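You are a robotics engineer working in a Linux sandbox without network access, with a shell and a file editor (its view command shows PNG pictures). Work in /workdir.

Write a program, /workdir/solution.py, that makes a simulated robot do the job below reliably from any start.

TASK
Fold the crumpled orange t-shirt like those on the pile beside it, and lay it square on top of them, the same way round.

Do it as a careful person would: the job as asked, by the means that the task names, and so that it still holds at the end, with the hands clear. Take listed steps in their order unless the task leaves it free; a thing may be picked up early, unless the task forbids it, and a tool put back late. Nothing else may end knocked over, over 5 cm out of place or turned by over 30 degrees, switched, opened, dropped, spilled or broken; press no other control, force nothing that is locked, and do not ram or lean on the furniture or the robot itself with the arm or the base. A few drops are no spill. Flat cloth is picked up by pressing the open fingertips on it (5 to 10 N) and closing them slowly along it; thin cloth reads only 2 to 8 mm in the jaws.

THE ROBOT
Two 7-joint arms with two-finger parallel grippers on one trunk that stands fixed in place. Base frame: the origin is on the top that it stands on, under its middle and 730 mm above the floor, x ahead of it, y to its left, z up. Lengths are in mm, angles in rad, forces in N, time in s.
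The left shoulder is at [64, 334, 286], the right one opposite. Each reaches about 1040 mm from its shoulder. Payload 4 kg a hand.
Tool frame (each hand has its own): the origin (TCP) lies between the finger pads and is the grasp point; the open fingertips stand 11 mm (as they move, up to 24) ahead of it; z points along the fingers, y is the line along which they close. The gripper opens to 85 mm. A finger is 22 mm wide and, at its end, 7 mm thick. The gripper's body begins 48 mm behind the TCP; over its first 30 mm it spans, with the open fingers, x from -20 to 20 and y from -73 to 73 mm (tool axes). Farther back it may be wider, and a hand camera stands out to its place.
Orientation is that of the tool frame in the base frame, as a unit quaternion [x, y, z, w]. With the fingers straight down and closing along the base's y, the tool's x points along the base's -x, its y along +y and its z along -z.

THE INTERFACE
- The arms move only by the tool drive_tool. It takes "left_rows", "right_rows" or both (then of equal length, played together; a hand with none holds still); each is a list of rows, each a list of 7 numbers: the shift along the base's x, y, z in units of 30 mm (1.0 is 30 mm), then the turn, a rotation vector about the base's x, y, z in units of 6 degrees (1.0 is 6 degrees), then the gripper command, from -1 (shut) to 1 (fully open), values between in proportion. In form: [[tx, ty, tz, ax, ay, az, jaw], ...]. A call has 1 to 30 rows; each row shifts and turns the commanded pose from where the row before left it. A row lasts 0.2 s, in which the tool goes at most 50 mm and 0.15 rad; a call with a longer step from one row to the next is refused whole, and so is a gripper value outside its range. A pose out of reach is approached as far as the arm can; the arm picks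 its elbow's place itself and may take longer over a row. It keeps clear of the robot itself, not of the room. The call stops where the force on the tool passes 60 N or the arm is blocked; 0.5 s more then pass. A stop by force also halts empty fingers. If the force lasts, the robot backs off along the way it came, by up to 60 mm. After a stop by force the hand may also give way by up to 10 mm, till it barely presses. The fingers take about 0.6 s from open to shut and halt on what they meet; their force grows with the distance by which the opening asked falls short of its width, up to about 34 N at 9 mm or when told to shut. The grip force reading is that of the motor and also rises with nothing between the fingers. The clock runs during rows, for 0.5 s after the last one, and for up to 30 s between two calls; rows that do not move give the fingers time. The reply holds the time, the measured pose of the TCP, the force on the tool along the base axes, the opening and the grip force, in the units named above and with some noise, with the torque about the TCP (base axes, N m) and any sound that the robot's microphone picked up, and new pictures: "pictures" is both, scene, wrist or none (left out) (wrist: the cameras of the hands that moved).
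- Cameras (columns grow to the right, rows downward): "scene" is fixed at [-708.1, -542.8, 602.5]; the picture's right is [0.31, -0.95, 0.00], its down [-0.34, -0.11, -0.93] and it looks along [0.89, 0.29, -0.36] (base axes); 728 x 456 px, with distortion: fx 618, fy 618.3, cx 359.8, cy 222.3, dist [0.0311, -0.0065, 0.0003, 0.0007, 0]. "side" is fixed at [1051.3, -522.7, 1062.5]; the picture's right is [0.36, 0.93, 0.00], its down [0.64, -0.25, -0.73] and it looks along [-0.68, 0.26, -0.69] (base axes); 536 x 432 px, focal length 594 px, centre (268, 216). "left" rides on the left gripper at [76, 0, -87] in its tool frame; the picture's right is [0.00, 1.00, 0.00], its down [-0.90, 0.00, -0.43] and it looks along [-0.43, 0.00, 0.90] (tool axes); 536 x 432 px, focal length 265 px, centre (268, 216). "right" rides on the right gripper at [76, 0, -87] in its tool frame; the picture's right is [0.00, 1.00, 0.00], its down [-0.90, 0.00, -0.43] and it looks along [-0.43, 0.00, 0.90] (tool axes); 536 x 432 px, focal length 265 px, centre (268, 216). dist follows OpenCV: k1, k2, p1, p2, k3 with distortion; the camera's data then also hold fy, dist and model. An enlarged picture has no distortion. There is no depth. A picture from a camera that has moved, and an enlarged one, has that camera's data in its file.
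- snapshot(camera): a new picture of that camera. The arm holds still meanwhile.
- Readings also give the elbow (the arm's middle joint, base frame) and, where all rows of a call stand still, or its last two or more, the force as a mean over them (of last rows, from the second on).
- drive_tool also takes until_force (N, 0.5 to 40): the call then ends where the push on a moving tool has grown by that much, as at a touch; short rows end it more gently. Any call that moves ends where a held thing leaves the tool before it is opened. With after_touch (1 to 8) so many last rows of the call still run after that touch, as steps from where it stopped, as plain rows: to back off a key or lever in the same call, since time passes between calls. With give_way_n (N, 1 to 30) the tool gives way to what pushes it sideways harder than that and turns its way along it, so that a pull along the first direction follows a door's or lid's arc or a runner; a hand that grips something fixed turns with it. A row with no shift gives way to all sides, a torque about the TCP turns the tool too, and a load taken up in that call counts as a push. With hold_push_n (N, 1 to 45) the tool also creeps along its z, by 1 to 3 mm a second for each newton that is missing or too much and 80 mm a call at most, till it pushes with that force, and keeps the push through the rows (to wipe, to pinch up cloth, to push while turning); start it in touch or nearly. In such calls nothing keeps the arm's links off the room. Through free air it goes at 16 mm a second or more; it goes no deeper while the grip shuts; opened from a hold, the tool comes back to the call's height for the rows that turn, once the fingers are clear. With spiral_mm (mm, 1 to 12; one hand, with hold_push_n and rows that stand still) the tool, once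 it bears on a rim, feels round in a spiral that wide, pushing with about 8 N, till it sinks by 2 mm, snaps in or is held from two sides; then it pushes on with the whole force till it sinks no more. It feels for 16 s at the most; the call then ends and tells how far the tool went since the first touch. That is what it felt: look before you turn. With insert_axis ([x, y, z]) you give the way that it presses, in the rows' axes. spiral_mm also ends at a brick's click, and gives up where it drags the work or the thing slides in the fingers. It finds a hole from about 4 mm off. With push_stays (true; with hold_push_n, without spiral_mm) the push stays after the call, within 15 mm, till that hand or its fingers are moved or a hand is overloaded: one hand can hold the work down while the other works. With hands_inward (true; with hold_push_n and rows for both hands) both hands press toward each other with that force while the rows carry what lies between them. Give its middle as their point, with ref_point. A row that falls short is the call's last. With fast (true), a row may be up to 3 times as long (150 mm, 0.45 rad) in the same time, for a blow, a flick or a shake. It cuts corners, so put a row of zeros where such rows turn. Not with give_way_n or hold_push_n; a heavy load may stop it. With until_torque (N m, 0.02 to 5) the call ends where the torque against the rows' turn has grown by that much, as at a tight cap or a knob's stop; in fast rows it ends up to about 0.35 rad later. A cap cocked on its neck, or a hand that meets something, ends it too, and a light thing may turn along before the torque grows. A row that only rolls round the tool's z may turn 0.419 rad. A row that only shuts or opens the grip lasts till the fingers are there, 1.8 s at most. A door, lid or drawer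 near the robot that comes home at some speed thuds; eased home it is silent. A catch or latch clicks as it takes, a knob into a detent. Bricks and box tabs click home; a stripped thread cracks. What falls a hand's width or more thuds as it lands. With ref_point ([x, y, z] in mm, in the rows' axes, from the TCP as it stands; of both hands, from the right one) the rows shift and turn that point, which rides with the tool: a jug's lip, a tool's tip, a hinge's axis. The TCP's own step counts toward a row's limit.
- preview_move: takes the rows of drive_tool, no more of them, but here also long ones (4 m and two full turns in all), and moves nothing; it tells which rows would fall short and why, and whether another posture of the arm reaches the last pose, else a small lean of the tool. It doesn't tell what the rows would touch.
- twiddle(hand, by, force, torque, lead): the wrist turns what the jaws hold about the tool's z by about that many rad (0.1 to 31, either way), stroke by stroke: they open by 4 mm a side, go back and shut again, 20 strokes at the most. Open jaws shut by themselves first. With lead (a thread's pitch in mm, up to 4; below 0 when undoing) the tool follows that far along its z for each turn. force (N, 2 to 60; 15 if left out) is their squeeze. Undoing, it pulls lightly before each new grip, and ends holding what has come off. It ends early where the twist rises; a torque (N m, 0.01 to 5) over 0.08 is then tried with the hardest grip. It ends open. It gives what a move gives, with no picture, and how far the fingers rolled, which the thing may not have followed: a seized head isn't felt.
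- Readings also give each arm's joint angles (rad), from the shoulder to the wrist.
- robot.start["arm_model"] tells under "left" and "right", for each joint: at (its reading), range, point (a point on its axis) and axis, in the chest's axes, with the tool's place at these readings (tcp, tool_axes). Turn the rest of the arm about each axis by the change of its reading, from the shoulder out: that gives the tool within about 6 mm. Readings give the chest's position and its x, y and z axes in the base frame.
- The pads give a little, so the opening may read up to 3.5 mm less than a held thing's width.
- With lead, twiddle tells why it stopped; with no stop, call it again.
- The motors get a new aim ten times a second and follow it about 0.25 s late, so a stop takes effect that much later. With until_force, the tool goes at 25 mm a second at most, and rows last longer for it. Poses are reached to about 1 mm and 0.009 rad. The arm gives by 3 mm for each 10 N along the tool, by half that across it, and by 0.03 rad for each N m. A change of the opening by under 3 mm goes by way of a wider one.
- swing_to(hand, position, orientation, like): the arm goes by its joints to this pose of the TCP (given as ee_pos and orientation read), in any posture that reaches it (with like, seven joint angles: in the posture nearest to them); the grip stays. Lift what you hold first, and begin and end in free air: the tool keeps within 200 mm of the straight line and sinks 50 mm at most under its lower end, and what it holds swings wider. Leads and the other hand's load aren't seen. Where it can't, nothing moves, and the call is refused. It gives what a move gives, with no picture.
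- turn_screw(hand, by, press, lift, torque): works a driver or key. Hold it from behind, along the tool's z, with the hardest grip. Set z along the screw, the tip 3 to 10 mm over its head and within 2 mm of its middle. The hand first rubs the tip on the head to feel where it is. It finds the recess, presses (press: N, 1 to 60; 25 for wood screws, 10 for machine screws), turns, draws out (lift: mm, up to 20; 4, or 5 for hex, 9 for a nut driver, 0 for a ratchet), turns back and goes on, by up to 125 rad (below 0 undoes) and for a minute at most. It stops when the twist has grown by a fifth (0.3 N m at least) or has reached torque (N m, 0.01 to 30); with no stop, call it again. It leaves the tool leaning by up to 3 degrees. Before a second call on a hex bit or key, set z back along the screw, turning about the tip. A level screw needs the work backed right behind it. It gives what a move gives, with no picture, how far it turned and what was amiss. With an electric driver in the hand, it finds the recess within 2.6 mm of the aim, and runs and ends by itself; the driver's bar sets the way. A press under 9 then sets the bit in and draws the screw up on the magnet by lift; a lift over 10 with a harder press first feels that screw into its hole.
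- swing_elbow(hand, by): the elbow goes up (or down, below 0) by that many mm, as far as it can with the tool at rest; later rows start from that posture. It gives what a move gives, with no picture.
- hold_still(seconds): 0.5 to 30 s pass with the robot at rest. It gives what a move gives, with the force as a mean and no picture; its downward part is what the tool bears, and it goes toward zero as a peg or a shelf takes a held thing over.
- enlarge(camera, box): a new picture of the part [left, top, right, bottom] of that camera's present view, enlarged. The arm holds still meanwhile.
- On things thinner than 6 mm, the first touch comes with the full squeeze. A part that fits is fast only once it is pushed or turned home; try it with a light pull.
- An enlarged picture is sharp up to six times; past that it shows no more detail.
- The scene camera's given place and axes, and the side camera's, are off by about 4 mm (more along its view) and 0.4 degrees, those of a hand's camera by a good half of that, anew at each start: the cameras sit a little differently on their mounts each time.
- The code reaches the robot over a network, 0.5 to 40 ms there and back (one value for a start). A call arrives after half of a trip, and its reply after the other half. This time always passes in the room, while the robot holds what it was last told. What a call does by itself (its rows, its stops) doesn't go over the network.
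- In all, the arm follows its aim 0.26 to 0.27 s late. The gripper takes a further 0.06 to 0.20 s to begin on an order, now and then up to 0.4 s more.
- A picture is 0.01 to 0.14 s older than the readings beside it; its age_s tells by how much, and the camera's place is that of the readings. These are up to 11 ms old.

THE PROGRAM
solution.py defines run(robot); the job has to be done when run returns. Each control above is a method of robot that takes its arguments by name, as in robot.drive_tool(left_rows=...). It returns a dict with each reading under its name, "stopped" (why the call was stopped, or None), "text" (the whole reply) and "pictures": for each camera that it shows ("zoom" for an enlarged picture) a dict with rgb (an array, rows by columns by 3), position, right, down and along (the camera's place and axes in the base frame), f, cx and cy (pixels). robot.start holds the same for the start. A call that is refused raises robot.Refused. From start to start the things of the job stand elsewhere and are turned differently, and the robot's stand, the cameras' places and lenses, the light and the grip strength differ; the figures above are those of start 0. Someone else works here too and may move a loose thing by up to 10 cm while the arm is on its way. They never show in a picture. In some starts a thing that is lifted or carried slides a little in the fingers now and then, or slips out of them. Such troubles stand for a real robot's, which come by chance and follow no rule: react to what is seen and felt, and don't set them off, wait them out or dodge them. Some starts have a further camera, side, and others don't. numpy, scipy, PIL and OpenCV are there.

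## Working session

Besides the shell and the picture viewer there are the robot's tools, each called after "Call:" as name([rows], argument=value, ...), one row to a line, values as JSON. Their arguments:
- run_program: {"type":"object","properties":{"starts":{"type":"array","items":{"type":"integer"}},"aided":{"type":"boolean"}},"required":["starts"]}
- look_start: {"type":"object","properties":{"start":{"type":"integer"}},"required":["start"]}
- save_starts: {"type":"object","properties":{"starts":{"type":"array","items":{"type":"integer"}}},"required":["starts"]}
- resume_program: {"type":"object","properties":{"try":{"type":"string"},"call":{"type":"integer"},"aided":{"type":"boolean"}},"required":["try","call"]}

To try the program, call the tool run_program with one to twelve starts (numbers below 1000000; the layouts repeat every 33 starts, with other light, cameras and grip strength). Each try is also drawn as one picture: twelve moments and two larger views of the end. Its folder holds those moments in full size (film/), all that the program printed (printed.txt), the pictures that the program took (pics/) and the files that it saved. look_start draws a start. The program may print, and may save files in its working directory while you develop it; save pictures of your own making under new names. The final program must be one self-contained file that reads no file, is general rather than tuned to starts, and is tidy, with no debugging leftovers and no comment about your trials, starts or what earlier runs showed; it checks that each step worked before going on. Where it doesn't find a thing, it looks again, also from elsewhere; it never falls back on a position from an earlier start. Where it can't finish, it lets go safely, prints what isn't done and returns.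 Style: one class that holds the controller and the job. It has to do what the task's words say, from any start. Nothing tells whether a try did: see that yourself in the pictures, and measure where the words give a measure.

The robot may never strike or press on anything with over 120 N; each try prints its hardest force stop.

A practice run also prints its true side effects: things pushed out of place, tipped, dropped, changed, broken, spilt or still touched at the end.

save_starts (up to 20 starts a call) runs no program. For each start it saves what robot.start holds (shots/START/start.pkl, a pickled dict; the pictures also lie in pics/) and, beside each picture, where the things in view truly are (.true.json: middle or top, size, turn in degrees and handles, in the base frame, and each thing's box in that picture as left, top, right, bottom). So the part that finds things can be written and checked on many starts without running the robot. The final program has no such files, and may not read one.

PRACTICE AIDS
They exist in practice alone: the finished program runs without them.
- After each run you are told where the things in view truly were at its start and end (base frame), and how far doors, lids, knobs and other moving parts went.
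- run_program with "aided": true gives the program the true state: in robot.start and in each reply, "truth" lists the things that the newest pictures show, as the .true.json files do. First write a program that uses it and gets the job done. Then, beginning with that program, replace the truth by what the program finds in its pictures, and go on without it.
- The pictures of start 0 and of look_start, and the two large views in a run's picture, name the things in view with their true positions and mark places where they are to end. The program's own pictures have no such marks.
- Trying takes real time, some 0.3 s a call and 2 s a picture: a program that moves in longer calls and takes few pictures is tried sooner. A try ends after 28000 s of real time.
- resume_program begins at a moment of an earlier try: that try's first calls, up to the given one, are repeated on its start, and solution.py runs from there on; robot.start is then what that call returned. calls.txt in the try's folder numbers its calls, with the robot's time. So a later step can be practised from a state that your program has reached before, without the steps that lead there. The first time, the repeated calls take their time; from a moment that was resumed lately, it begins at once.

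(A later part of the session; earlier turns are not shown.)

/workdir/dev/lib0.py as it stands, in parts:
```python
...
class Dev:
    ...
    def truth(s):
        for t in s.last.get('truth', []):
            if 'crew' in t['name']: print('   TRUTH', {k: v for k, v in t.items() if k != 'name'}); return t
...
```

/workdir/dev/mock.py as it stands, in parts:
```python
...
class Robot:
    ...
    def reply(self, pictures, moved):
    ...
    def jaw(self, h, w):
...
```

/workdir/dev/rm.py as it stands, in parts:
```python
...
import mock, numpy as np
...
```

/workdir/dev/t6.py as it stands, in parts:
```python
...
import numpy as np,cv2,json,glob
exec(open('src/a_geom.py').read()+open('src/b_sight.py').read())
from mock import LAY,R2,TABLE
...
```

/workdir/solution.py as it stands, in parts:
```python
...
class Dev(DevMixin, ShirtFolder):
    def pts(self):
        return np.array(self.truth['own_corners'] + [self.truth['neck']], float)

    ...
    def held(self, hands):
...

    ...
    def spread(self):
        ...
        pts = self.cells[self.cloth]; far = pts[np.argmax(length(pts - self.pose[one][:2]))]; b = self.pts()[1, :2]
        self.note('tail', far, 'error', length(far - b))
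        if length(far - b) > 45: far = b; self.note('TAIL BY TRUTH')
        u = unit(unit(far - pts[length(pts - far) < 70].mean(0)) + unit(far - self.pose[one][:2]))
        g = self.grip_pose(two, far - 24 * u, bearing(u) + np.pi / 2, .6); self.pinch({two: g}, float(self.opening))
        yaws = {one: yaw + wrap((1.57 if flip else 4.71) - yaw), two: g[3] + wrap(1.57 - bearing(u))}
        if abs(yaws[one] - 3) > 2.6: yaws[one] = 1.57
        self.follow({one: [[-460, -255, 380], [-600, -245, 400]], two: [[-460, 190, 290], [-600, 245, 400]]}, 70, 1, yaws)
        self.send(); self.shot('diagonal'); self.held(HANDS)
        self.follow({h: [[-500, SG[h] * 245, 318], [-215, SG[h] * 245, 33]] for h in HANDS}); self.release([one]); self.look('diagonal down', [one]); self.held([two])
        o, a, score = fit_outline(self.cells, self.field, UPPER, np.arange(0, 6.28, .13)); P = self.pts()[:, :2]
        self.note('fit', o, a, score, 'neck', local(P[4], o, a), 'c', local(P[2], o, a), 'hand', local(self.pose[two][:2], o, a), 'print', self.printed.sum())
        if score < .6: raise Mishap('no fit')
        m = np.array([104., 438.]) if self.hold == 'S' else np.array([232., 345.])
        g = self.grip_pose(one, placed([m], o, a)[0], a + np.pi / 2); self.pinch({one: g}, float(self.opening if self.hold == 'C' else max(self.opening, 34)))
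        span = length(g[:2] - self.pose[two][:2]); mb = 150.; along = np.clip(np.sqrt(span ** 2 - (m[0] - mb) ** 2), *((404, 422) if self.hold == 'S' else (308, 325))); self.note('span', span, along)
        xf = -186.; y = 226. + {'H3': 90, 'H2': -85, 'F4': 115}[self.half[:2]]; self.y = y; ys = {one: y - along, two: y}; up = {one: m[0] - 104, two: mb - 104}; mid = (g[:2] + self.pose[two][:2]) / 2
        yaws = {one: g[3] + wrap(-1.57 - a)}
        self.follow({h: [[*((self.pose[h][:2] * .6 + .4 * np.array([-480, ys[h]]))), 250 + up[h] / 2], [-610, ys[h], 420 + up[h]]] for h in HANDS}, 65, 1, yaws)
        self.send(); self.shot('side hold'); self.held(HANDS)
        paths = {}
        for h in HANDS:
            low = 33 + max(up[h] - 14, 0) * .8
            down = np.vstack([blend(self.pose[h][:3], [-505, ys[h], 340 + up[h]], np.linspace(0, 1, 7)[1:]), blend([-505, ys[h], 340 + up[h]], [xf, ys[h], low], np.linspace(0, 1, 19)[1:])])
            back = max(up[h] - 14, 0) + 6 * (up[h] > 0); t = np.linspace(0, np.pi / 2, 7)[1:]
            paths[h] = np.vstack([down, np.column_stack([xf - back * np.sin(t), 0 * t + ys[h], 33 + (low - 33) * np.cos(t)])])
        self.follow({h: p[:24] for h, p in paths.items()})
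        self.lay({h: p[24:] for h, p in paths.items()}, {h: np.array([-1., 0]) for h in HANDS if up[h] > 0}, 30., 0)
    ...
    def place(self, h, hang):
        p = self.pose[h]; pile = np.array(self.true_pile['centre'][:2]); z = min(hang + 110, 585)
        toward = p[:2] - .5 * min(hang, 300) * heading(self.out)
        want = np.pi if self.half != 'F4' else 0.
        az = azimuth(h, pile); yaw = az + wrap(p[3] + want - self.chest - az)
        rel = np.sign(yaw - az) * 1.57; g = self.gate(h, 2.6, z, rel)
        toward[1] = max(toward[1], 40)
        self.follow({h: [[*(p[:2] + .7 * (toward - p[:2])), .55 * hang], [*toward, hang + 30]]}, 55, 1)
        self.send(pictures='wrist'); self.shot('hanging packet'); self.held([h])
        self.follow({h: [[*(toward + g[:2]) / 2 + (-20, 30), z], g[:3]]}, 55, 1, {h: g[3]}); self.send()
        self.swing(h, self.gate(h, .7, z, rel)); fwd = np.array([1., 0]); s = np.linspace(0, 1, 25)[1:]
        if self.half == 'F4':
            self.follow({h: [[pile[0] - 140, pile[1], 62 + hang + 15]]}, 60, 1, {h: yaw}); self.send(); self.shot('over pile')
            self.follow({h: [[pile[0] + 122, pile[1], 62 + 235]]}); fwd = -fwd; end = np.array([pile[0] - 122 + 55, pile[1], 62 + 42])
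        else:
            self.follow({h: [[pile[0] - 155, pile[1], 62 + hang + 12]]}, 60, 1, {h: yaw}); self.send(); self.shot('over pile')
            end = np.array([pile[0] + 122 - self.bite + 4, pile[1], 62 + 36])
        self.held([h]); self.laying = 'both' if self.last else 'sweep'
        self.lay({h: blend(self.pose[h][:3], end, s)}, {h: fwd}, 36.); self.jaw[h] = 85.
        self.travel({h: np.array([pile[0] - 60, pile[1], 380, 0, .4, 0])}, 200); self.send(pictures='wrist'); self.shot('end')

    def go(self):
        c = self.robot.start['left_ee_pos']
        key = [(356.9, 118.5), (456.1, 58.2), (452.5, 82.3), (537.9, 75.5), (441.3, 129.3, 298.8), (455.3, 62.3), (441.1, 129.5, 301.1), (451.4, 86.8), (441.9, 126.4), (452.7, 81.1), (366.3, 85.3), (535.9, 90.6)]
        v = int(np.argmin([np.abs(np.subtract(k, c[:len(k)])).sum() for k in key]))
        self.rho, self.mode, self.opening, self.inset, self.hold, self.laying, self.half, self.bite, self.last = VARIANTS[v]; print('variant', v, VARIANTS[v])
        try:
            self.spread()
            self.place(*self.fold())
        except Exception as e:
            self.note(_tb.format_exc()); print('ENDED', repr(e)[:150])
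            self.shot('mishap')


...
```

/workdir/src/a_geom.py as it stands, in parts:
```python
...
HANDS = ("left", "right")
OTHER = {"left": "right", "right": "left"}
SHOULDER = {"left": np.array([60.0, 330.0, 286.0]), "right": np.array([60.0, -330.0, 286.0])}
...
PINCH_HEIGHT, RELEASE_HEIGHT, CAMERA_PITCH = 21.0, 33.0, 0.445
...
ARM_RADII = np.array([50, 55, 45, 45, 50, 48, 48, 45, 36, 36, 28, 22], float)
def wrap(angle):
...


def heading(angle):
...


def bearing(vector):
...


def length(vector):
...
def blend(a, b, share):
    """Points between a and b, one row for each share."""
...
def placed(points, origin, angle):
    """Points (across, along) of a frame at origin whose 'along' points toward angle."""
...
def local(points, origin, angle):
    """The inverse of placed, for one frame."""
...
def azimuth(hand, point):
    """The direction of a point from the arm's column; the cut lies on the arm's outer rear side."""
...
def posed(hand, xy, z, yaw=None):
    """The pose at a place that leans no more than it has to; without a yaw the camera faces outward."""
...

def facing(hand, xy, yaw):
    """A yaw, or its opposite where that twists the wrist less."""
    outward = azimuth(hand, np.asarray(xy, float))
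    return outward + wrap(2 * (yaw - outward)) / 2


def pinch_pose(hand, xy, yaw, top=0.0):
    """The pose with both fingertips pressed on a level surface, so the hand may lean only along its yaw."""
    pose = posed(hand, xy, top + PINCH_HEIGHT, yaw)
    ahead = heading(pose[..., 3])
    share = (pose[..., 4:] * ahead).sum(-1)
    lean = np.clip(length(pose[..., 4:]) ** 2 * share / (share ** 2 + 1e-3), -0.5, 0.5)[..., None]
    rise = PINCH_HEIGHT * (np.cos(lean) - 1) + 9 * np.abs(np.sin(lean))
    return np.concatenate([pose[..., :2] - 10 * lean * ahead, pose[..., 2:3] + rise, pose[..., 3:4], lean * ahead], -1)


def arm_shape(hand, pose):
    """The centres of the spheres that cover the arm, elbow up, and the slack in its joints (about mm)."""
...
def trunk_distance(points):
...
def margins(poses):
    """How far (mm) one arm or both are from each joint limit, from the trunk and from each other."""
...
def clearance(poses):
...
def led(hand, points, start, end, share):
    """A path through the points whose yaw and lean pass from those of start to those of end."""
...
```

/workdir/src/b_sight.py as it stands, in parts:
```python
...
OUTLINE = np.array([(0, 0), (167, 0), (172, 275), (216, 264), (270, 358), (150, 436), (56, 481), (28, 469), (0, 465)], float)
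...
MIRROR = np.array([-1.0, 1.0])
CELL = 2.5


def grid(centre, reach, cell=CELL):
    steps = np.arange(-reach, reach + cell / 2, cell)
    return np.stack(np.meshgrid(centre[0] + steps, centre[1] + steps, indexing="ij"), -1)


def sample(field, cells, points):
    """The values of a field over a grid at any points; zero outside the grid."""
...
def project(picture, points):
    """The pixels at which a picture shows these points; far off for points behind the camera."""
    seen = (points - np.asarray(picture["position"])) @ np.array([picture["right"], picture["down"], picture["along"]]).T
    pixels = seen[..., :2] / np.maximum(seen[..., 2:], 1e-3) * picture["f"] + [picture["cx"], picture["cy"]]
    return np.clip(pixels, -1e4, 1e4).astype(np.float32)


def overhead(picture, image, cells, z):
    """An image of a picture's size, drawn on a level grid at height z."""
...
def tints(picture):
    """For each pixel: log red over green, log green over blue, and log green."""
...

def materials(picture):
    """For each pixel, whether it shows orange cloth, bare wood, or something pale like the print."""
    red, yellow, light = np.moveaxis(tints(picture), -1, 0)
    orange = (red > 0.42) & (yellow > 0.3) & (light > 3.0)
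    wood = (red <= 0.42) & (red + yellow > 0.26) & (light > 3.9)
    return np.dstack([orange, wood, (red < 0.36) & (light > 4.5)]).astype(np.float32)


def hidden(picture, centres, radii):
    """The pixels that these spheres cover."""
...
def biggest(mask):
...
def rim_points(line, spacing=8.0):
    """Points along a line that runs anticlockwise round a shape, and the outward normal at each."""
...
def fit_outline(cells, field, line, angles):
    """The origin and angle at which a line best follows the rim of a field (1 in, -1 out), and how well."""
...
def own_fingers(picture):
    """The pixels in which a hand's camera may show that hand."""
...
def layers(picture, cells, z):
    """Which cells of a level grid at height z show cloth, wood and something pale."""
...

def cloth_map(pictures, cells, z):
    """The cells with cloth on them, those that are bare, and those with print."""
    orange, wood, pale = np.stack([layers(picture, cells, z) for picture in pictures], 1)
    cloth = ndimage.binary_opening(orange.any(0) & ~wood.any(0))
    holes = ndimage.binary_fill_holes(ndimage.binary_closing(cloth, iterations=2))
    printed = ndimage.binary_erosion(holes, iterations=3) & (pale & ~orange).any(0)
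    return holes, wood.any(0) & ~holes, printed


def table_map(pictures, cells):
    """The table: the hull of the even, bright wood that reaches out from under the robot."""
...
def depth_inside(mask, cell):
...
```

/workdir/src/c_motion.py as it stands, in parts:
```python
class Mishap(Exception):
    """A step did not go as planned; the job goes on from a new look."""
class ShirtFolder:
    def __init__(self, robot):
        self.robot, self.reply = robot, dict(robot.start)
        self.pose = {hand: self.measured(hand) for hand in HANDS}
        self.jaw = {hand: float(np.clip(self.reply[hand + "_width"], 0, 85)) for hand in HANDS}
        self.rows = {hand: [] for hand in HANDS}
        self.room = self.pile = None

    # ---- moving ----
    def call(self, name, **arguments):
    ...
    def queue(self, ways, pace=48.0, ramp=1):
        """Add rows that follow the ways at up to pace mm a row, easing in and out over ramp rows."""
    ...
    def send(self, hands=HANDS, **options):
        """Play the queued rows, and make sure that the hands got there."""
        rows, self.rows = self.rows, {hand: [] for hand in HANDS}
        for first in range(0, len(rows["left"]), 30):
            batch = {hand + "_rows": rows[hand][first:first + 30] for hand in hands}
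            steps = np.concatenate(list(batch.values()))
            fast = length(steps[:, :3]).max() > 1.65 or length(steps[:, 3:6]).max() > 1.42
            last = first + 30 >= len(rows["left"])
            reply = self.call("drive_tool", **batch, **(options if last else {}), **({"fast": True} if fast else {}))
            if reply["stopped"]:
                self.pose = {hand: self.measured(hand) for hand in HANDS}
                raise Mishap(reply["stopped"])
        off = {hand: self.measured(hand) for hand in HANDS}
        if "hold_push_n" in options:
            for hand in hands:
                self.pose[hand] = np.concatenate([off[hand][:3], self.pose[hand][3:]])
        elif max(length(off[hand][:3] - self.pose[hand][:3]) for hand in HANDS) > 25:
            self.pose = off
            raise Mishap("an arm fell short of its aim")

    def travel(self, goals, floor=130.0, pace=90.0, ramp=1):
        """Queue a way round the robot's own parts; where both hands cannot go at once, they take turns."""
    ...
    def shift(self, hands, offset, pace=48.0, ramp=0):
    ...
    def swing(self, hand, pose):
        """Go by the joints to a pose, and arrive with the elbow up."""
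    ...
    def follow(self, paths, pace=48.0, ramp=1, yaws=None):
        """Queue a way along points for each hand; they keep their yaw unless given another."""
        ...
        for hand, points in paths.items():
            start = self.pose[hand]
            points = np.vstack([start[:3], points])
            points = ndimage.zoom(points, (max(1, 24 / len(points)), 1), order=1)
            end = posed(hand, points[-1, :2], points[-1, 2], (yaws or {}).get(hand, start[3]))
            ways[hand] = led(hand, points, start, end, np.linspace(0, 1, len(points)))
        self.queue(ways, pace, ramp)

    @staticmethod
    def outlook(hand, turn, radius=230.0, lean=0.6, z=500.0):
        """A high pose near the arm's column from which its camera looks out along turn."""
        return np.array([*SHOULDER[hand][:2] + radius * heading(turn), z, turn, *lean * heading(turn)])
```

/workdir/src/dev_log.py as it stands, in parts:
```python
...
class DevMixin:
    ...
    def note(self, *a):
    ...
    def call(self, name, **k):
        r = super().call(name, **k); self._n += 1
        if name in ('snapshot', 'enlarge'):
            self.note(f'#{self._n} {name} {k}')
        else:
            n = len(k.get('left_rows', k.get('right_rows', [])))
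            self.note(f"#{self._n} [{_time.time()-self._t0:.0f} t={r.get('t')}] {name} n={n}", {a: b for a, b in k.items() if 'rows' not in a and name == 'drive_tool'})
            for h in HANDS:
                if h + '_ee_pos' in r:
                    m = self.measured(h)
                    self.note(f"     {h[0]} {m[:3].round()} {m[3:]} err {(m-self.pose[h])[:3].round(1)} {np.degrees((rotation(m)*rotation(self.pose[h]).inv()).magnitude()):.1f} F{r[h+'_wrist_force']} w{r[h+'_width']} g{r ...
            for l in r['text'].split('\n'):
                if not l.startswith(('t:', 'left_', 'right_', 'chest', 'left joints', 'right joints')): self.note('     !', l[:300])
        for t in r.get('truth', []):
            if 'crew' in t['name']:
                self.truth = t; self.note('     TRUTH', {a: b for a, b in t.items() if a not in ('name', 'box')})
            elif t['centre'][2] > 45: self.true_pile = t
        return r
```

View /workdir/dev/o.png

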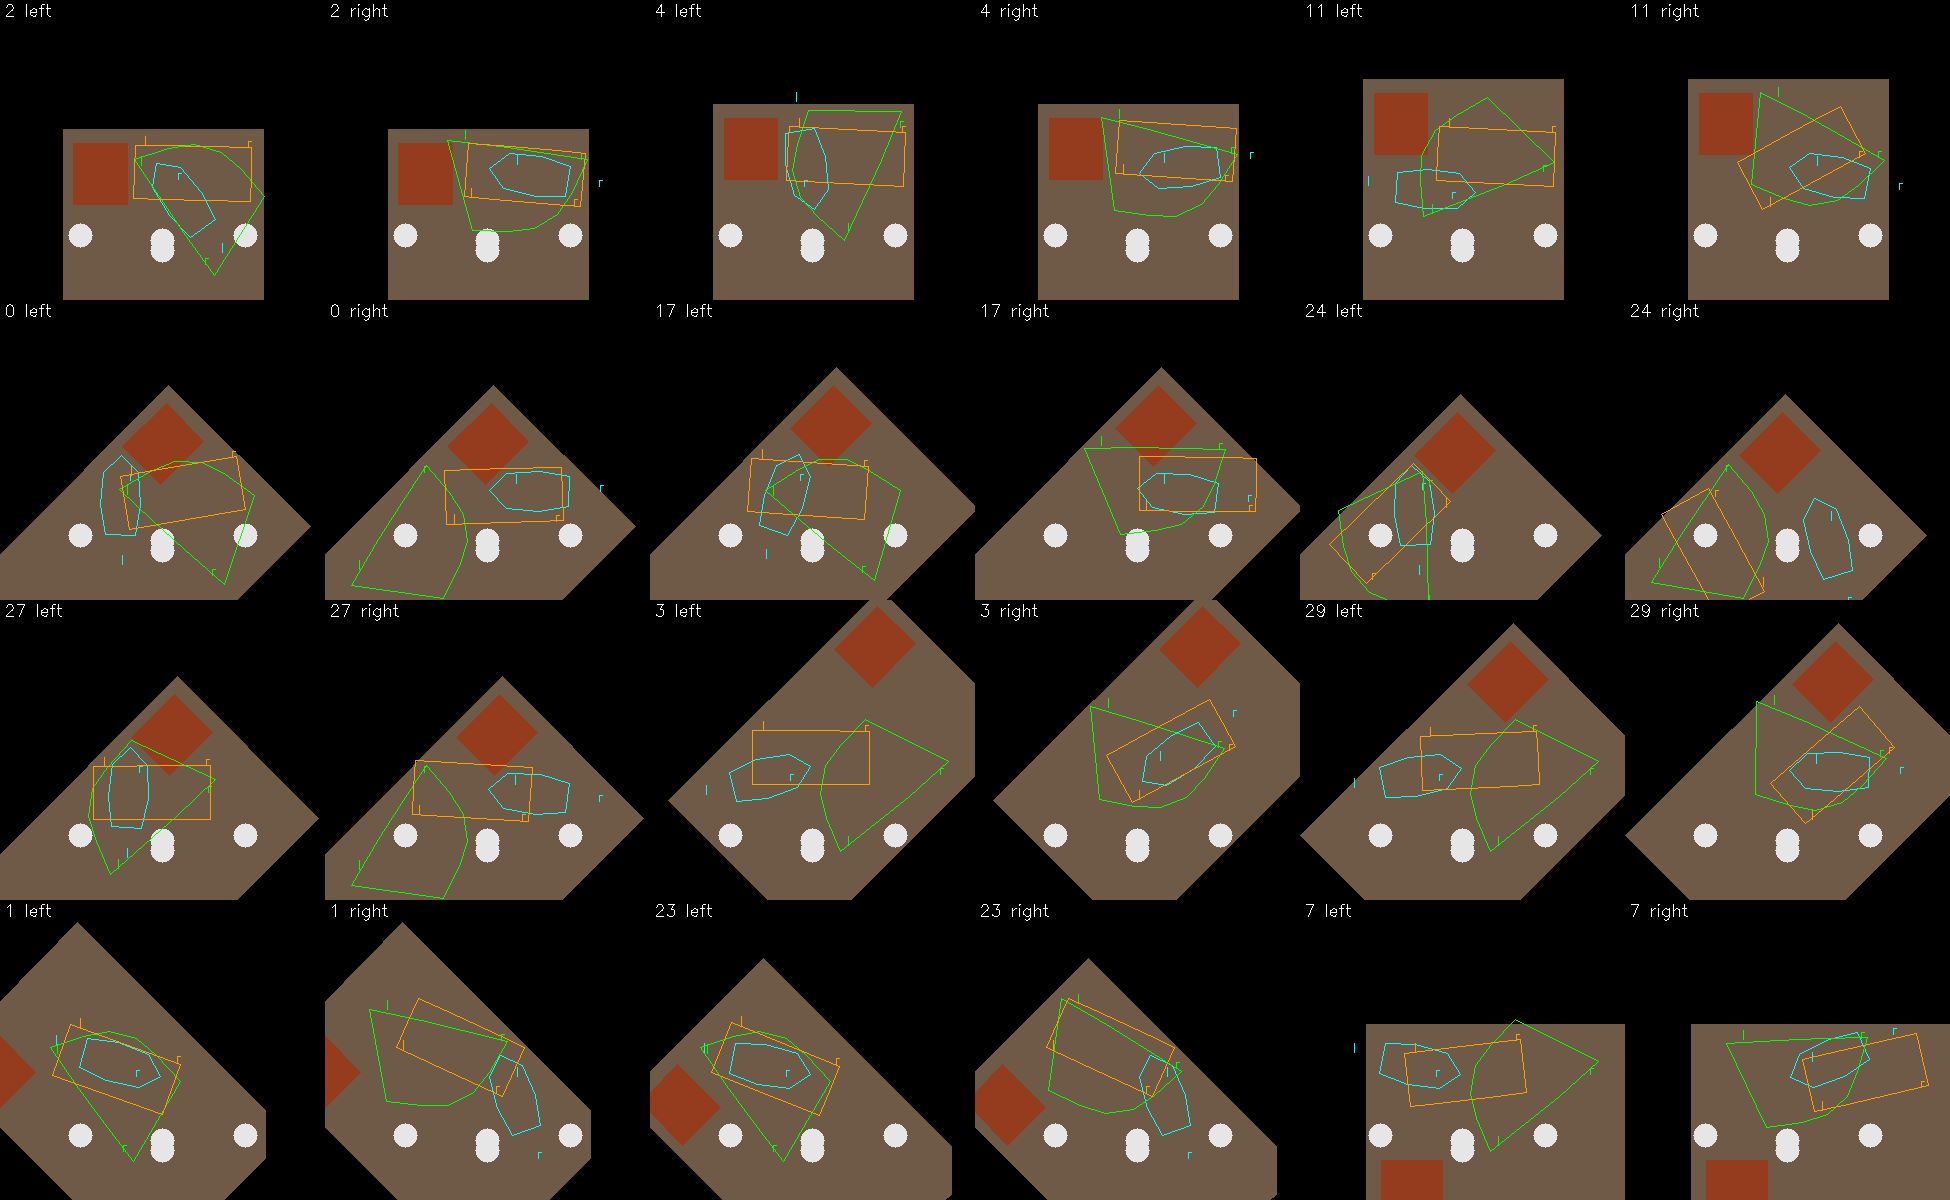

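```bash
cd /workdir && python3 - <<'E'
s=open('src/a_geom.py').read()
a=s.index('def facing'); b=s.index('def pinch_pose')
s=s[:a]+'''def facing(hand, xy, yaw):
    """A yaw, or its opposite where that twists the wrist less."""
    outward = azimuth(hand, np.asarray(xy, float))
    return outward + wrap(2 * (yaw - outward)) / 2


def grip_yaw(hand, xy, yaw, later, turn):
    """A yaw or its opposite, whichever suits the wrist both here and, after a turn, at a later place."""
    middle = (azimuth(hand, xy) + azimuth(hand, later) - turn) / 2
    return middle + wrap(2 * (yaw - middle)) / 2


'''+s[b:]
s+='''

def vantage(hand, target, z=380.0, ahead=130.0):
    """A pose from which the hand's camera looks down on a place, so far ahead of the picture's middle."""
    turn, far, height = azimuth(hand, target), length(target - SHOULDER[hand][:2]), z + 110
    radius = np.clip(far - ahead - 30, 170, 680)
    lean = min(CAMERA_PITCH + np.arctan2(far - radius - 30, height) - np.arctan2(ahead, height), np.arcsin(min(1, (radius - 90) / 310)))
    return outlook(hand, turn, radius, lean, z)


def outlook(hand, turn, radius, lean, z):
    """A pose so far from the arm's column, from which its camera looks out along turn."""
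    return np.array([*SHOULDER[hand][:2] + radius * heading(turn), z, turn, *lean * heading(turn)])


def bar_ways(starts, keys, turns):
    """The ways of two hands that carry a bar through keys [x, y, z, angle, span], each at its turn to the bar."""
    first, second = starts.values()
    keys = np.array(keys, float)
    angle = keys[0, 3] + wrap(bearing(second - first) - keys[0, 3])
    keys = np.vstack([[*(first + second)[:3] / 2, angle, length((second - first)[:2])], keys])
    marks = np.linspace(0, len(keys) - 1, 12 * len(keys) - 11)
    bar = np.column_stack([np.interp(marks, np.arange(len(keys)), part) for part in keys.T])
    share, ways = np.minimum(marks, 1), {}
    for (hand, start), side in zip(starts.items(), (-0.5, 0.5)):
        points = bar[:, :3] + side * np.column_stack([bar[:, 4:] * heading(bar[:, 3]), (1 - share) * (second - first)[2]])
        ways[hand] = led(hand, points, start, posed(hand, points[-1, :2], points[-1, 2]), share)
        ways[hand][:, 3] = bar[:, 3] + blend(start[3] - angle, turns.get(hand, start[3] - angle), share)
    return ways
'''
open('src/a_geom.py','w').write(s)

s=open('src/b_sight.py').read()
s=s.replace('''CELL = 2.5
''','''CELL = 2.5
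# The shirt is folded at so much to either side of its middle, then across at so much from its hem.
SIDE_FOLD, HALF_FOLD = 107.0, 237.0
PACKET = np.array([SIDE_FOLD, 122.0])
TIP_HOLD, HEM_HOLD, SHOULDER_HOLD = np.array([-256.0, 351.0]), np.array([122.0, 18.0]), np.array([104.0, 438.0])
# What shows of the shirt once it is laid down from a sleeve's tip and the opposite corner of the hem.
CHEST = np.vstack([[(171, 230)], OUTLINE[2:], OUTLINE[-2:5:-1] * MIRROR, [(-110, 455)]])
''')
s+='''

def covering(polygon, spacing=45.0):
    """Points round a polygon and all over it."""
    inner = grid(polygon.mean(0), 400, spacing).reshape(-1, 2)
    within = [cv2.pointPolygonTest(polygon.astype(np.float32), tuple(point), True) > spacing / 2 for point in inner]
    return np.vstack([polygon, rim_points(np.vstack([polygon, polygon[:1]]), 1.5 * spacing)[0], inner[within]])


def box(half):
    return half * np.array([(1, -1), (1, 1), (-1, 1), (-1, -1), (1, -1)])


def beyond(points, centre, angle, half):
    """How far points lie outside a rectangle."""
    excess = np.abs(local(points, centre, angle)) - half
    return length(np.maximum(excess, 0)) + np.minimum(excess.max(-1), 0)
'''
open('src/b_sight.py','w').write(s)

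s=open('src/c_motion.py').read()
s=s[:s.index('    @staticmethod')]
s=s.replace("        self.room = self.pile = None\n","""        self.area, self.table = grid((300, 0), 900, 5.0), None
        self.pile, self.pile_angle, self.pile_top = None, 0.0, 60.0
        self.pictures = []
""")
open('src/c_motion.py','w').write(s)
E
cat > src/d_job.py <<'E'
    def carry(self, hands, keys, pace=48.0, ramp=1, turns=None):
        """Queue a way for two hands that hold the cloth stretched between them."""
        self.queue(bar_ways({hand: self.pose[hand] for hand in hands}, keys, turns or {}), pace, ramp)

    def aside(self, hand):
        return outlook(hand, 0.3 * np.sign(SHOULDER[hand][1]), 260.0, 0.3, 430.0)

    # ---- gripping ----

    def pinch(self, grips, opening=38.0, others=None):
        """Press the open fingertips on the cloth and close them slowly along it."""
        lift = np.array([0, 0, 70.0, 0, 0, 0])
        for _ in range(2):
            self.jaw.update(dict.fromkeys(grips, opening))
            self.travel({**(others or {}), **{hand: grip + lift for hand, grip in grips.items()}}, self.pile_top + 60)
            for share in (0.5, 0.18, 0):
                self.step({hand: grip + share * lift for hand, grip in grips.items()})
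            for share in np.linspace(0, 1, 6):
                self.jaw.update(dict.fromkeys(grips, opening * (1 - share)))
                self.step({hand: grip + (0.25 - 1.25 * share) / 70 * lift for hand, grip in grips.items()})
            self.send()
            grips = {hand: grip for hand, grip in grips.items() if not self.holds(hand)}
            if not grips:
                return
            others, opening = None, opening + 12
            self.jaw.update(dict.fromkeys(grips, opening))
            self.shift(grips, (0, 0, 40))
        raise Mishap("the fingers closed on nothing")

    def holds(self, hand):
        return self.jaw[hand] == 0 and self.reply[hand + "_width"] > 1.2

    def check_hold(self, *hands):
        if not all(map(self.holds, hands)):
            raise Mishap("the cloth slipped out of the fingers")

    def release(self, hands, sweep=None):
        """Open and rise; with a sweep the fingers first push over the ridge that they held."""
        self.step()
        self.jaw.update(dict.fromkeys(hands, 40.0 if sweep is None else 16.0))
        self.step()
        if sweep is not None:
            self.shift(hands, (*sweep, 0), 22.5)
        self.shift(hands, (0, 0, 60), 31.0)

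    # ---- looking ----

    def look(self, poses, others=None):
        """Take the open hands to these poses and keep their pictures, with the robot itself masked out."""
        self.jaw.update(dict.fromkeys(poses, 85.0))
        self.travel({**(others or {}), **poses}, self.pile_top + 70)
        self.send(pictures="wrist")
        self.pictures = [self.sorted_out(hand) for hand in poses]
        return self.pictures

    def sorted_out(self, hand):
        picture = dict(self.reply["pictures"][hand])
        other = arm_shape(OTHER[hand], self.pose[OTHER[hand]])[0]
        robot = own_fingers(picture) | hidden(picture, other, ARM_RADII + 5)
        return {**picture, "materials": materials(picture) * ~robot[..., None], "light": tints(picture)[..., 2].copy()}

    def nearest_hand(self, point):
        return min(HANDS, key=lambda hand: abs(length(point - SHOULDER[hand][:2]) - 400))

    def look_at(self, point, **view):
        hand = self.nearest_hand(point)
        return self.look({hand: vantage(hand, point, **view)}, {OTHER[hand]: self.aside(OTHER[hand])})

    def inside(self, points):
        """How far points lie inside the table's edge."""
        return sample(self.table + 1000, self.area, points) - 1000

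    def off_pile(self, points):
        return beyond(points, self.pile, self.pile_angle, PACKET)

    def shirt_map(self, centre, reach, z=4.0):
        """Cells round a place, the shirt on them, a field (1 on it, -1 off it, 0 unknown) and its print."""
        cells = grid(centre, reach)
        cloth, bare, printed = cloth_map(self.pictures, cells, z)
        pile = ~bare & (self.off_pile(cells) < 12)
        for picture in self.pictures:
            eye = np.asarray(picture["position"])
            for height in (self.pile_top / 2, self.pile_top):
                pile |= ~bare & (self.off_pile(cells + (eye[:2] - cells) * (height - z) / (eye[2] - z)) < 12)
        cloth = biggest(cloth & ~pile & (self.inside(cells) > -30))
        return cells, cloth, cloth * 1.0 - bare, printed & cloth

    def find_pile(self, pictures, centre, reach):
        """Fit a rectangle to the pile; the print lies toward its folded end. Tell whether it was found."""
        cells = grid(centre, reach)
        cloth, bare, printed = cloth_map(pictures, cells, self.pile_top)
        field = (cloth & (self.inside(cells) > -120)) * 1.0 - bare
        centre, angle, score = fit_outline(cells, field, box(PACKET), np.arange(0, np.pi, 0.13))
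        marks = cells[printed & (beyond(cells, centre, angle, PACKET) < 0)]
        if score < 0.5 or len(marks) < 40:
            return False
        angle += np.pi / 2 * np.round(wrap(bearing(centre - marks.mean(0)) - angle) / (np.pi / 2))
        self.pile, self.pile_angle, _ = fit_outline(cells, field, box(PACKET), [angle])
        return True

    def measure_pile(self, pictures):
        """The pile's top lies at the height at which the pictures agree best about its print."""
        cells = placed(grid((0, -20), 90, 2.0).reshape(-1, 2), self.pile, self.pile_angle)[None]

        def agreement(z):
            marks = np.array([overhead(picture, picture["blue"], cells, z)[0] for picture in pictures])
            return np.nansum(np.corrcoef(marks)[0, 1:])

        pictures = [{**picture, "blue": cv2.GaussianBlur(picture["rgb"][..., 2].astype(np.float32), (0, 0), 1.0)} for picture in pictures
                    if layers(picture, cells, self.pile_top)[0].mean() > 0.6]
        if len(pictures) > 1:
            self.pile_top = max(np.arange(15.0, 150, 2), key=agreement)

    def survey(self):
        """Find the table, the pile and the shirt, looking in more directions until all are seen."""
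        seen = []
        for hand in HANDS:
            self.swing(hand, outlook(hand, -0.45 * np.sign(SHOULDER[hand][1]), 260.0, 0.5, 500.0))
        for turn, radius, lean in ((-0.45, 260.0, 0.5), (0.45, 300.0, 0.6), (-1.55, 160.0, 0.22)):
            seen += self.look({hand: outlook(hand, turn * np.sign(SHOULDER[hand][1]), radius, lean, 500.0) for hand in HANDS})
            self.table = depth_inside(table_map(seen, self.area), 5.0)
            if turn != -0.45 and self.find_pile(seen, (300, 0), 900):
                break
        else:
            raise Mishap("the pile is not to be seen")
        above = self.look_at(self.pile, z=330.0, ahead=40.0)
        self.find_pile(above, self.pile, 260)
        self.measure_pile(above + seen)
        self.find_pile(above, self.pile, 260)
        self.pictures = seen + above
        cells, cloth, _, _ = self.shirt_map((300, 0), 900, 15.0)
        if not cloth.any():
            raise Mishap("the shirt is not to be seen")
        self.shirt = cells[cloth].mean(0)
        self.table = depth_inside(table_map(seen + above + self.look_at(self.shirt, ahead=60.0), self.area), 5.0)

    # ---- planning ----

    def slack(self, poses):
        """The arms' margins, also to the pile and to whatever may stand beside the table."""
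        found = [margins(poses)]
        for hand, pose in poses.items():
            centres, radii = arm_shape(hand, pose)[0][..., 4:, :], ARM_RADII[4:]
            xy, above = centres[..., :2], centres[..., 2] - radii
            found += [np.maximum(self.inside(xy) + 40 - radii, above - 220),
                      np.maximum(self.off_pile(xy) - radii, above - self.pile_top + 15), pose[..., :1] - 40]
        return np.concatenate(found, -1)

    def site(self, cloth, overhang, moments, near=None):
        """The cost and place [x, y, angle] of the best frame for a step.

        cloth: the points that the shirt covers, each of which may pass the table's edge by its overhang.
        moments: for each hand (across, along, z, turn), where a z of 0 stands for a pinch.
        """
        free = np.minimum(self.off_pile(self.area), trunk_distance(np.dstack([self.area, np.full(self.table.shape, 50)])))

        def harm(margin, wanted):
            return (np.maximum(wanted - margin, 0) ** 2 + 10 * np.maximum(wanted - 30 - margin, 0) ** 2).sum(-1)

        def best_of(tries):
            points = placed(cloth, tries[:, :2], tries[:, 2])
            costs = (harm(self.inside(points) + overhang, 0) + harm(sample(free, self.area, points), 25)) * 20 / len(cloth)
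            if near is not None:
                costs += 400 * wrap(tries[:, 2] - near[2]) ** 2 + 0.004 * length(tries[:, :2] - near[:2]) ** 2
            for moment, count in zip(moments, (5000, 2000, 1000, 1000)):
                keep, poses = np.argsort(costs)[:count], {}
                tries, costs = tries[keep], costs[keep]
                for hand, (across, along, z, turn) in moment.items():
                    xy = placed([(across, along)], tries[:, :2], tries[:, 2])[:, 0]
                    yaw = facing(hand, xy, tries[:, 2] + turn)
                    poses[hand] = posed(hand, xy, z, yaw) if z else pinch_pose(hand, xy, yaw)
                    costs += (1500 if z else 6000) * length(poses[hand][:, 4:]) ** 2
                costs += harm(self.slack(poses), 40)
            return costs.min(), tries[np.argmin(costs)]

        origins = self.area[::7, ::7][(self.table[::7, ::7] > -10) & (self.area[::7, ::7, 0] > 40) & (length(self.area[::7, ::7]) < 750)]
        cost, place = best_of(np.array([(*xy, angle) for xy in origins for angle in np.arange(-np.pi, np.pi, 0.2)]))
        for step in (12.0, 4.0):
            cost, place = best_of(place + np.array(list(itertools.product(range(-3, 4), repeat=3))) * step * [1, 1, 0.005])
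        return cost, place

    def plan(self, top):
        """The cost and the sites of the trail, the diagonal and the strip, with this hand at the shirt's top end."""
        hem = OTHER[top]
        cloth = covering(box(np.array([SIDE_FOLD, 236.0]))[:4] + (-SIDE_FOLD, 9))
        moments = [{"left": (-14, 9, 0, np.pi / 2), "right": (14 - 2 * SIDE_FOLD, 9, 0, np.pi / 2)}]
        moments += [{hem: (across, -205, z, 0), top: (across, 205, z, 0)} for across, z in ((0, 33), (-214, 225), (-35, 410))]
        strip = self.site(cloth, -20 + 0.3 * np.abs(cloth[:, 1]), moments)

        middle, angle = (TIP_HOLD + HEM_HOLD) / 2, bearing(TIP_HOLD - HEM_HOLD)
        cloth, shoulder = local(covering(np.vstack([OUTLINE[1], CHEST, TIP_HOLD])), middle, angle), local(SHOULDER_HOLD, middle, angle)
        moments = [{hem: (0, -235, 33, 0), top: (*shoulder, 0, np.pi / 2 - angle)}]
        moments += [{hem: (across, -235, z, 0), top: (across, 235, z, 0)} for across, z in ((0, 33), (380, 400))]
        diagonal = self.site(cloth, np.minimum(40, length(cloth - shoulder) - 70), moments, strip[1])

        cloth = covering(np.array([(0, -10), (70, 50), (80, 300), (0, 380), (-80, 300), (-70, 50)], float))
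        moments = [{hem: (-40, 90, 0, -0.85), top: (0, 370, 310, 0)}, {hem: (50, 50, 0, -0.85)}, {top: (0, 0, 615, 0)}]
        trail = self.site(cloth, -40 + 0.15 * cloth[:, 1], moments, diagonal[1] - [*185 * heading(diagonal[1][2]), 0])
        return strip[0] + diagonal[0] + trail[0], trail[1], diagonal[1], strip[1]

    @staticmethod
    def keys(site, span, steps):
        """The keys for a bar that lies along a site and passes these (across, z)."""
        return [[*placed([(across, 0)], site[:2], site[2])[0], z, site[2], span] for across, z in steps]

    # ---- the job ----

    def pick_up(self):
        """Lift the heap by the tip that sticks out most, and lay its low end down as a trail."""
        cells, cloth, _, _ = self.shirt_map(self.shirt, 330, 8.0)
        points = cells[cloth]
        centre = points.mean(0)
        tip = points[np.argmax(length(points - centre))]
        outward = bearing(heading(bearing(tip - centre)) + heading(bearing(tip - points[length(points - tip) < 45].mean(0))))
        hold = tip - 16 * heading(outward)

        def cost(hand):
            grip = pinch_pose(hand, hold, facing(hand, hold, outward))
            return self.plans[hand][0] + 40 * np.maximum(25 - self.slack({hand: grip}).min(), 0) ** 2 + 6000 * length(grip[4:]) ** 2

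        top = self.top = min(HANDS, key=cost)
        _, trail, diagonal, _ = self.plans[top]
        start, end = placed([(0, 0), (0, 370)], trail[:2], trail[2])
        later = placed([(0, 235)], diagonal[:2], diagonal[2])[0]
        yaw = grip_yaw(top, start, trail[2] + self.twist, later, wrap(diagonal[2] - trail[2]) - self.twist)
        first = azimuth(top, hold) + np.clip(wrap(outward + yaw - trail[2] - self.twist - azimuth(top, hold)), -2.85, 2.85)
        self.pinch({top: pinch_pose(top, hold, first)}, 40.0, {OTHER[top]: self.aside(OTHER[top])})
        self.follow({top: [[*blend(hold, centre, 0.6), 220], [*blend(centre, start, 0.4), 480], [*start, 615]]}, 80.0, 2, {top: yaw})
        self.send()
        self.check_hold(top)
        self.mark("hanging")
        self.step()
        self.follow({top: [[*end, 310]]})
        return yaw - self.twist + wrap(diagonal[2] - trail[2]) - diagonal[2]

    def spread(self, tip_turn):
        """Take the hem at the trail's end, and lay the shirt down stretched along its diagonal, chest up."""
        top, hem = self.top, OTHER[self.top]
        _, trail, diagonal, _ = self.plans[top]
        expected = placed([(0, 60)], trail[:2], trail[2])[0]
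        self.look({hem: vantage(hem, expected, 280.0, 70.0)})
        self.check_hold(top)
        self.mark("trail")
        cells, cloth, field, _ = self.shirt_map(expected, 220)
        if not cloth.any():
            raise Mishap("the trail is not to be seen")
        tail = cells[cloth][np.argmin(local(cells[cloth], trail[:2], trail[2])[:, 1])]
        corner = np.array([(97, 0), OUTLINE[1], (168, 70)])
        origin, angle, score = fit_outline(cells, field * (length(cells - tail) < 120), corner, trail[2] - 0.85 + np.arange(-0.6, 0.7, 0.15))
        self.note("tail", tail, local(tail, trail[:2], trail[2]), "corner", placed([OUTLINE[1]], origin, angle), wrap(angle - trail[2]), score)
        hold = placed([self.hem_hold], origin, angle)[0]
        yaw = grip_yaw(hem, hold, angle, placed([(0, -235)], diagonal[:2], diagonal[2])[0], wrap(diagonal[2] - angle))
        self.pinch({hem: pinch_pose(hem, hold, yaw)})
        self.mark("hem held")
        turns = {top: tip_turn, hem: yaw + wrap(diagonal[2] - angle) - diagonal[2]}
        span = length(TIP_HOLD - self.hem_hold) - 34
        keys = self.keys(diagonal, span, [(385, 400), (285, 318), (0, RELEASE_HEIGHT)])
        self.carry((hem, top), keys[:1], 70.0, 1, turns)
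        self.send()
        self.check_hold(top, hem)
        self.mark("diagonal")
        self.carry((hem, top), keys[1:])
        self.release([top])

    def make_strip(self):
        """Hang the shirt from one side fold and lay it to and fro, so that both sides end underneath."""
        top, hem = self.top, OTHER[self.top]
        _, _, diagonal, strip = self.plans[top]
        middle = placed([(220, 50)], diagonal[:2], diagonal[2])[0]
        self.look({top: vantage(top, middle)})
        self.check_hold(hem)
        self.mark("diagonal down")
        cells, _, field, printed = self.shirt_map(middle, 380)
        origin, angle, score = fit_outline(cells, field, CHEST, diagonal[2] - 0.85 + np.arange(-0.45, 0.5, 0.13))
        self.note("chest", origin, angle, score, "print", printed.sum(), "hand", local(self.pose[hem][:2], origin, angle), self.true_points(origin, angle))
        if score < 0.55 or printed.sum() < 60:
            raise Mishap("the shirt does not lie open, chest up")
        hold = placed([self.shoulder_hold], origin, angle)[0]
        yaw = grip_yaw(top, hold, angle, placed([(-100, 205)], strip[:2], strip[2])[0], wrap(strip[2] - angle))
        self.pinch({top: pinch_pose(top, hold, yaw)})
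        turns = {top: yaw + wrap(strip[2] - angle) - strip[2] + self.counter, hem: self.pose[hem][3] + wrap(strip[2] - diagonal[2]) - strip[2]}
        span = length(self.shoulder_hold - self.hem_hold) - self.sag
        keys = self.keys(strip, span, self.zigzag)
        rise = [*blend((hold + self.pose[hem][:2]) / 2, keys[0][:2], 0.4), 260, strip[2] + 0.7 * wrap(angle - strip[2]), span - 6]
        self.carry((hem, top), [rise, keys[0]], 65.0, 1, turns)
        self.send()
        self.check_hold(top, hem)
        self.mark("side hold")
        self.carry((hem, top), keys[1:2], self.pace)
        self.mid_drape()
        self.carry((hem, top), keys[2:], self.pace)
        self.release(HANDS, self.sweep * heading(strip[2] - np.pi / 2))

    def edge(self, points, start, angle, band=15.0):
        """How far the points reach from start toward angle."""
        aside, ahead = local(points, start, angle).T
        return np.median([ahead[np.abs(aside - shift * band) < 0.4 * band].max(initial=0) for shift in (-0.6, 0, 0.6)])

    def lay_on_pile(self):
        """Lift the strip at its middle, so that it folds in half, and lay it on the pile from the collar's end on."""
        top, hem = self.top, OTHER[self.top]
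        strip = self.plans[top][3]
        ends = placed([(-SIDE_FOLD, -110), (-SIDE_FOLD, 130)], strip[:2], strip[2])
        self.look({hem: vantage(hem, ends[0]), top: vantage(top, ends[1])})
        self.mark("strip")
        centre, angle = ends.mean(0), strip[2]
        cells, cloth, field, printed = self.shirt_map(centre, 340, 8.0)
        points = cells[cloth]
        sides = np.array([[self.edge(points, start, angle + turn) for turn in (-np.pi / 2, np.pi / 2)]
                          for start in placed([(0, along) for along in (-180, -90, 0, 90, 160)], centre, angle)])
        reach = [max(self.edge(points, start, angle + turn) for start in placed([(-55, 0), (55, 0)], centre, angle)) for turn in (np.pi, 0)]
        self.note("strip", sides.T, sides.sum(1), "ends", reach, "print", printed.sum(), self.true_points(placed([(0, -HALF_FOLD)], centre, angle)[0], angle))
        fold = (reach[1] - reach[0]) / 2 - 3
        right, left = (self.edge(points, placed([(0, fold)], centre, angle)[0], angle + turn) for turn in (-np.pi / 2, np.pi / 2))
        holds = dict(zip(("right", "left"), placed([(self.inset - left, fold), (right - self.inset, fold)], centre, angle)))
        span, bar = right + left - 2 * self.inset - 4, angle - np.pi / 2
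        final = bar + wrap(self.pile_angle - angle)

        def tried(short, turns):
            site = [*placed([(0, short + 14 - PACKET[1])], self.pile, self.pile_angle)[0], final]
            keys = [[*(holds["left"] + holds["right"]) / 2, 285, bar, span], *self.keys(site, span, self.last_drape())]
            grips = {hand: pinch_pose(hand, holds[hand], facing(hand, holds[hand], bar) + turn) for hand, turn in zip(holds, turns)}
            return min(clearance(bar_ways(grips, keys, {})).min(), 15) - short / 20, grips, keys, short

        _, grips, keys, short = max((tried(short, turns) for short in range(0, 200, 25) for turns in itertools.product((0, -np.pi, np.pi), repeat=2)),
                                    key=lambda found: found[0])
        self.note("short", short, _, "span", span)
        self.pinch(grips, self.last_opening)
        self.carry(grips, keys[:1], 55.0)
        self.send(pictures="wrist")
        self.check_hold(*HANDS)
        self.mark("halved")
        self.carry(grips, keys[1:2], 55.0)
        self.send(pictures="wrist")
        self.mark("over pile")
        self.carry(grips, keys[2:], 36.0)
        self.release(HANDS, self.last_sweep * heading(self.pile_angle + np.pi))
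        self.look_at(self.pile, z=330.0, ahead=40.0)
        self.mark("end")
E
cat > dev/e7.py <<'E'


# twist, hem hold x, shoulder hold, counter twist, sag, zigzag, pace, sweep, inset, last opening, last sweep
Z0 = [(-35, 410), (-214, 228), (0, 33)]
VARIANTS = [(2.2, 122, (104, 438), 0., 10, Z0, 40., 44., 15., 38., 44.)]


class Dev(DevMixin, ShirtFolder):
    def pts(self):
        return np.array(self.truth['own_corners'] + [self.truth['neck']], float)

    def true_points(self, origin, angle):
        return 'abcdn ' + str(local(self.pts()[:, :2], origin, angle).round().tolist()) if hasattr(self, 'truth') else ''

    def mark(self, tag):
        self.note('SHOT', tag, self._n)
        if tag in ('hanging', 'side hold', 'halved', 'over pile', 'end', 'mishap', 'reversal'):
            for cam in ('scene', 'side'):
                if cam in self.robot.start['pictures']: self.call('snapshot', camera=cam)

    def mid_drape(self):
        pass

    def last_drape(self):
        return [(-262, self.pile_top + 268), (0, self.pile_top + 38)]

    def send(self, hands=HANDS, **options):
        try: super().send(hands, **options)
        except Mishap as e:
            self.note('MISHAP', e)
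            if 'fell short' not in str(e): raise

    def go(self):
        c = self.robot.start['left_ee_pos']
        v = int(np.argmin([np.abs(np.subtract(k, c[:len(k)])).sum() for k in KEY])) % len(VARIANTS)
        self.twist, hx, sh, self.counter, self.sag, self.zigzag, self.pace, self.sweep, self.inset, self.last_opening, self.last_sweep = VARIANTS[v]
        self.hem_hold, self.shoulder_hold = np.array([hx, 18.]), np.array(sh, float); print('variant', v)
        try:
            self.survey()
            self.note('pile', self.pile, self.pile_angle, self.pile_top, getattr(self, 'true_pile', None))
            self.plans = {hand: self.plan(hand) for hand in HANDS}; self.note('plans', self.plans)
            turn = self.pick_up(); self.note('top', self.top)
            self.spread(turn); self.make_strip(); self.lay_on_pile()
            self.note('END', self.true_points(placed([(0, -359)], self.pile, self.pile_angle)[0], self.pile_angle))
        except Exception as e:
            self.note(_tb.format_exc()); print('ENDED', repr(e)[:150])
            self.mark('mishap')


KEY = [(356.9, 118.5), (456.1, 58.2), (452.5, 82.3), (537.9, 75.5), (441.3, 129.3, 298.8), (455.3, 62.3), (441.1, 129.5, 301.1), (451.4, 86.8), (441.9, 126.4), (452.7, 81.1), (366.3, 85.3), (535.9, 90.6)]


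def run(robot):
    Dev(robot).go()
E
cat > mk.sh <<'E'
#!/bin/sh
cd /workdir && cat src/a_geom.py src/b_sight.py src/c_motion.py src/d_job.py src/dev_log.py dev/$1.py > solution.py
E
chmod +x mk.sh; ./mk.sh e7 && R=1 python3 dev/rm.py 4 2 && grep -v -E "^     |^#" /tmp/mock/4/log.txt | cut -c1-400
```

```text
variant 0
ENDED Mishap('the fingers closed on nothing')
start 4: t=29 awake=0 calls=8 wall=3 {(1, 23): -24, (2, 23): -23}
variant 0
ENDED Mishap('the fingers closed on nothing')
start 2: t=29 awake=0 calls=8 wall=3 {(1, 23): -16, (2, 23): -15}
pile [403.52 246.52] -3.141486982854404 61.0 {'name': 'folded', 'centre': [np.float64(403.0), np.float64(247.0), 52], 'yaw': np.float64(90.0)}
plans {'left': (np.float64(1909.3216314311042), array([341.  , -75.  ,   2.36]), array([ 283.  , -235.  ,    2.68]), array([ 481.  , -145.  ,    1.52])), 'right': (np.float64(2632.7032833007584), array([400.  , -53.  ,  -1.82]), array([ 481. , -142. ,   -1.8]), array([ 284.  , -142.  ,   -1.66]))}
Traceback (most recent call last):
  File "/workdir/solution.py", line 950, in go
    turn = self.pick_up(); self.note('top', self.top)
  File "/workdir/solution.py", line 764, in pick_up
    self.pinch({top: pinch_pose(top, hold, first)}, 40.0, {OTHER[top]: self.aside(OTHER[top])})
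    ~~~~~~~~~~^^^^^^^^^^^^^^^^^^^^^^^^^^^^^^^^^^^^^^^^^^^^^^^^^^^^^^^^^^^^^^^^^^^^^^^^^^^^^^^^^
  File "/workdir/solution.py", line 565, in pinch
    raise Mishap("the fingers closed on nothing")
S.Mishap: the fingers closed on nothing

SHOT mishap 8
```

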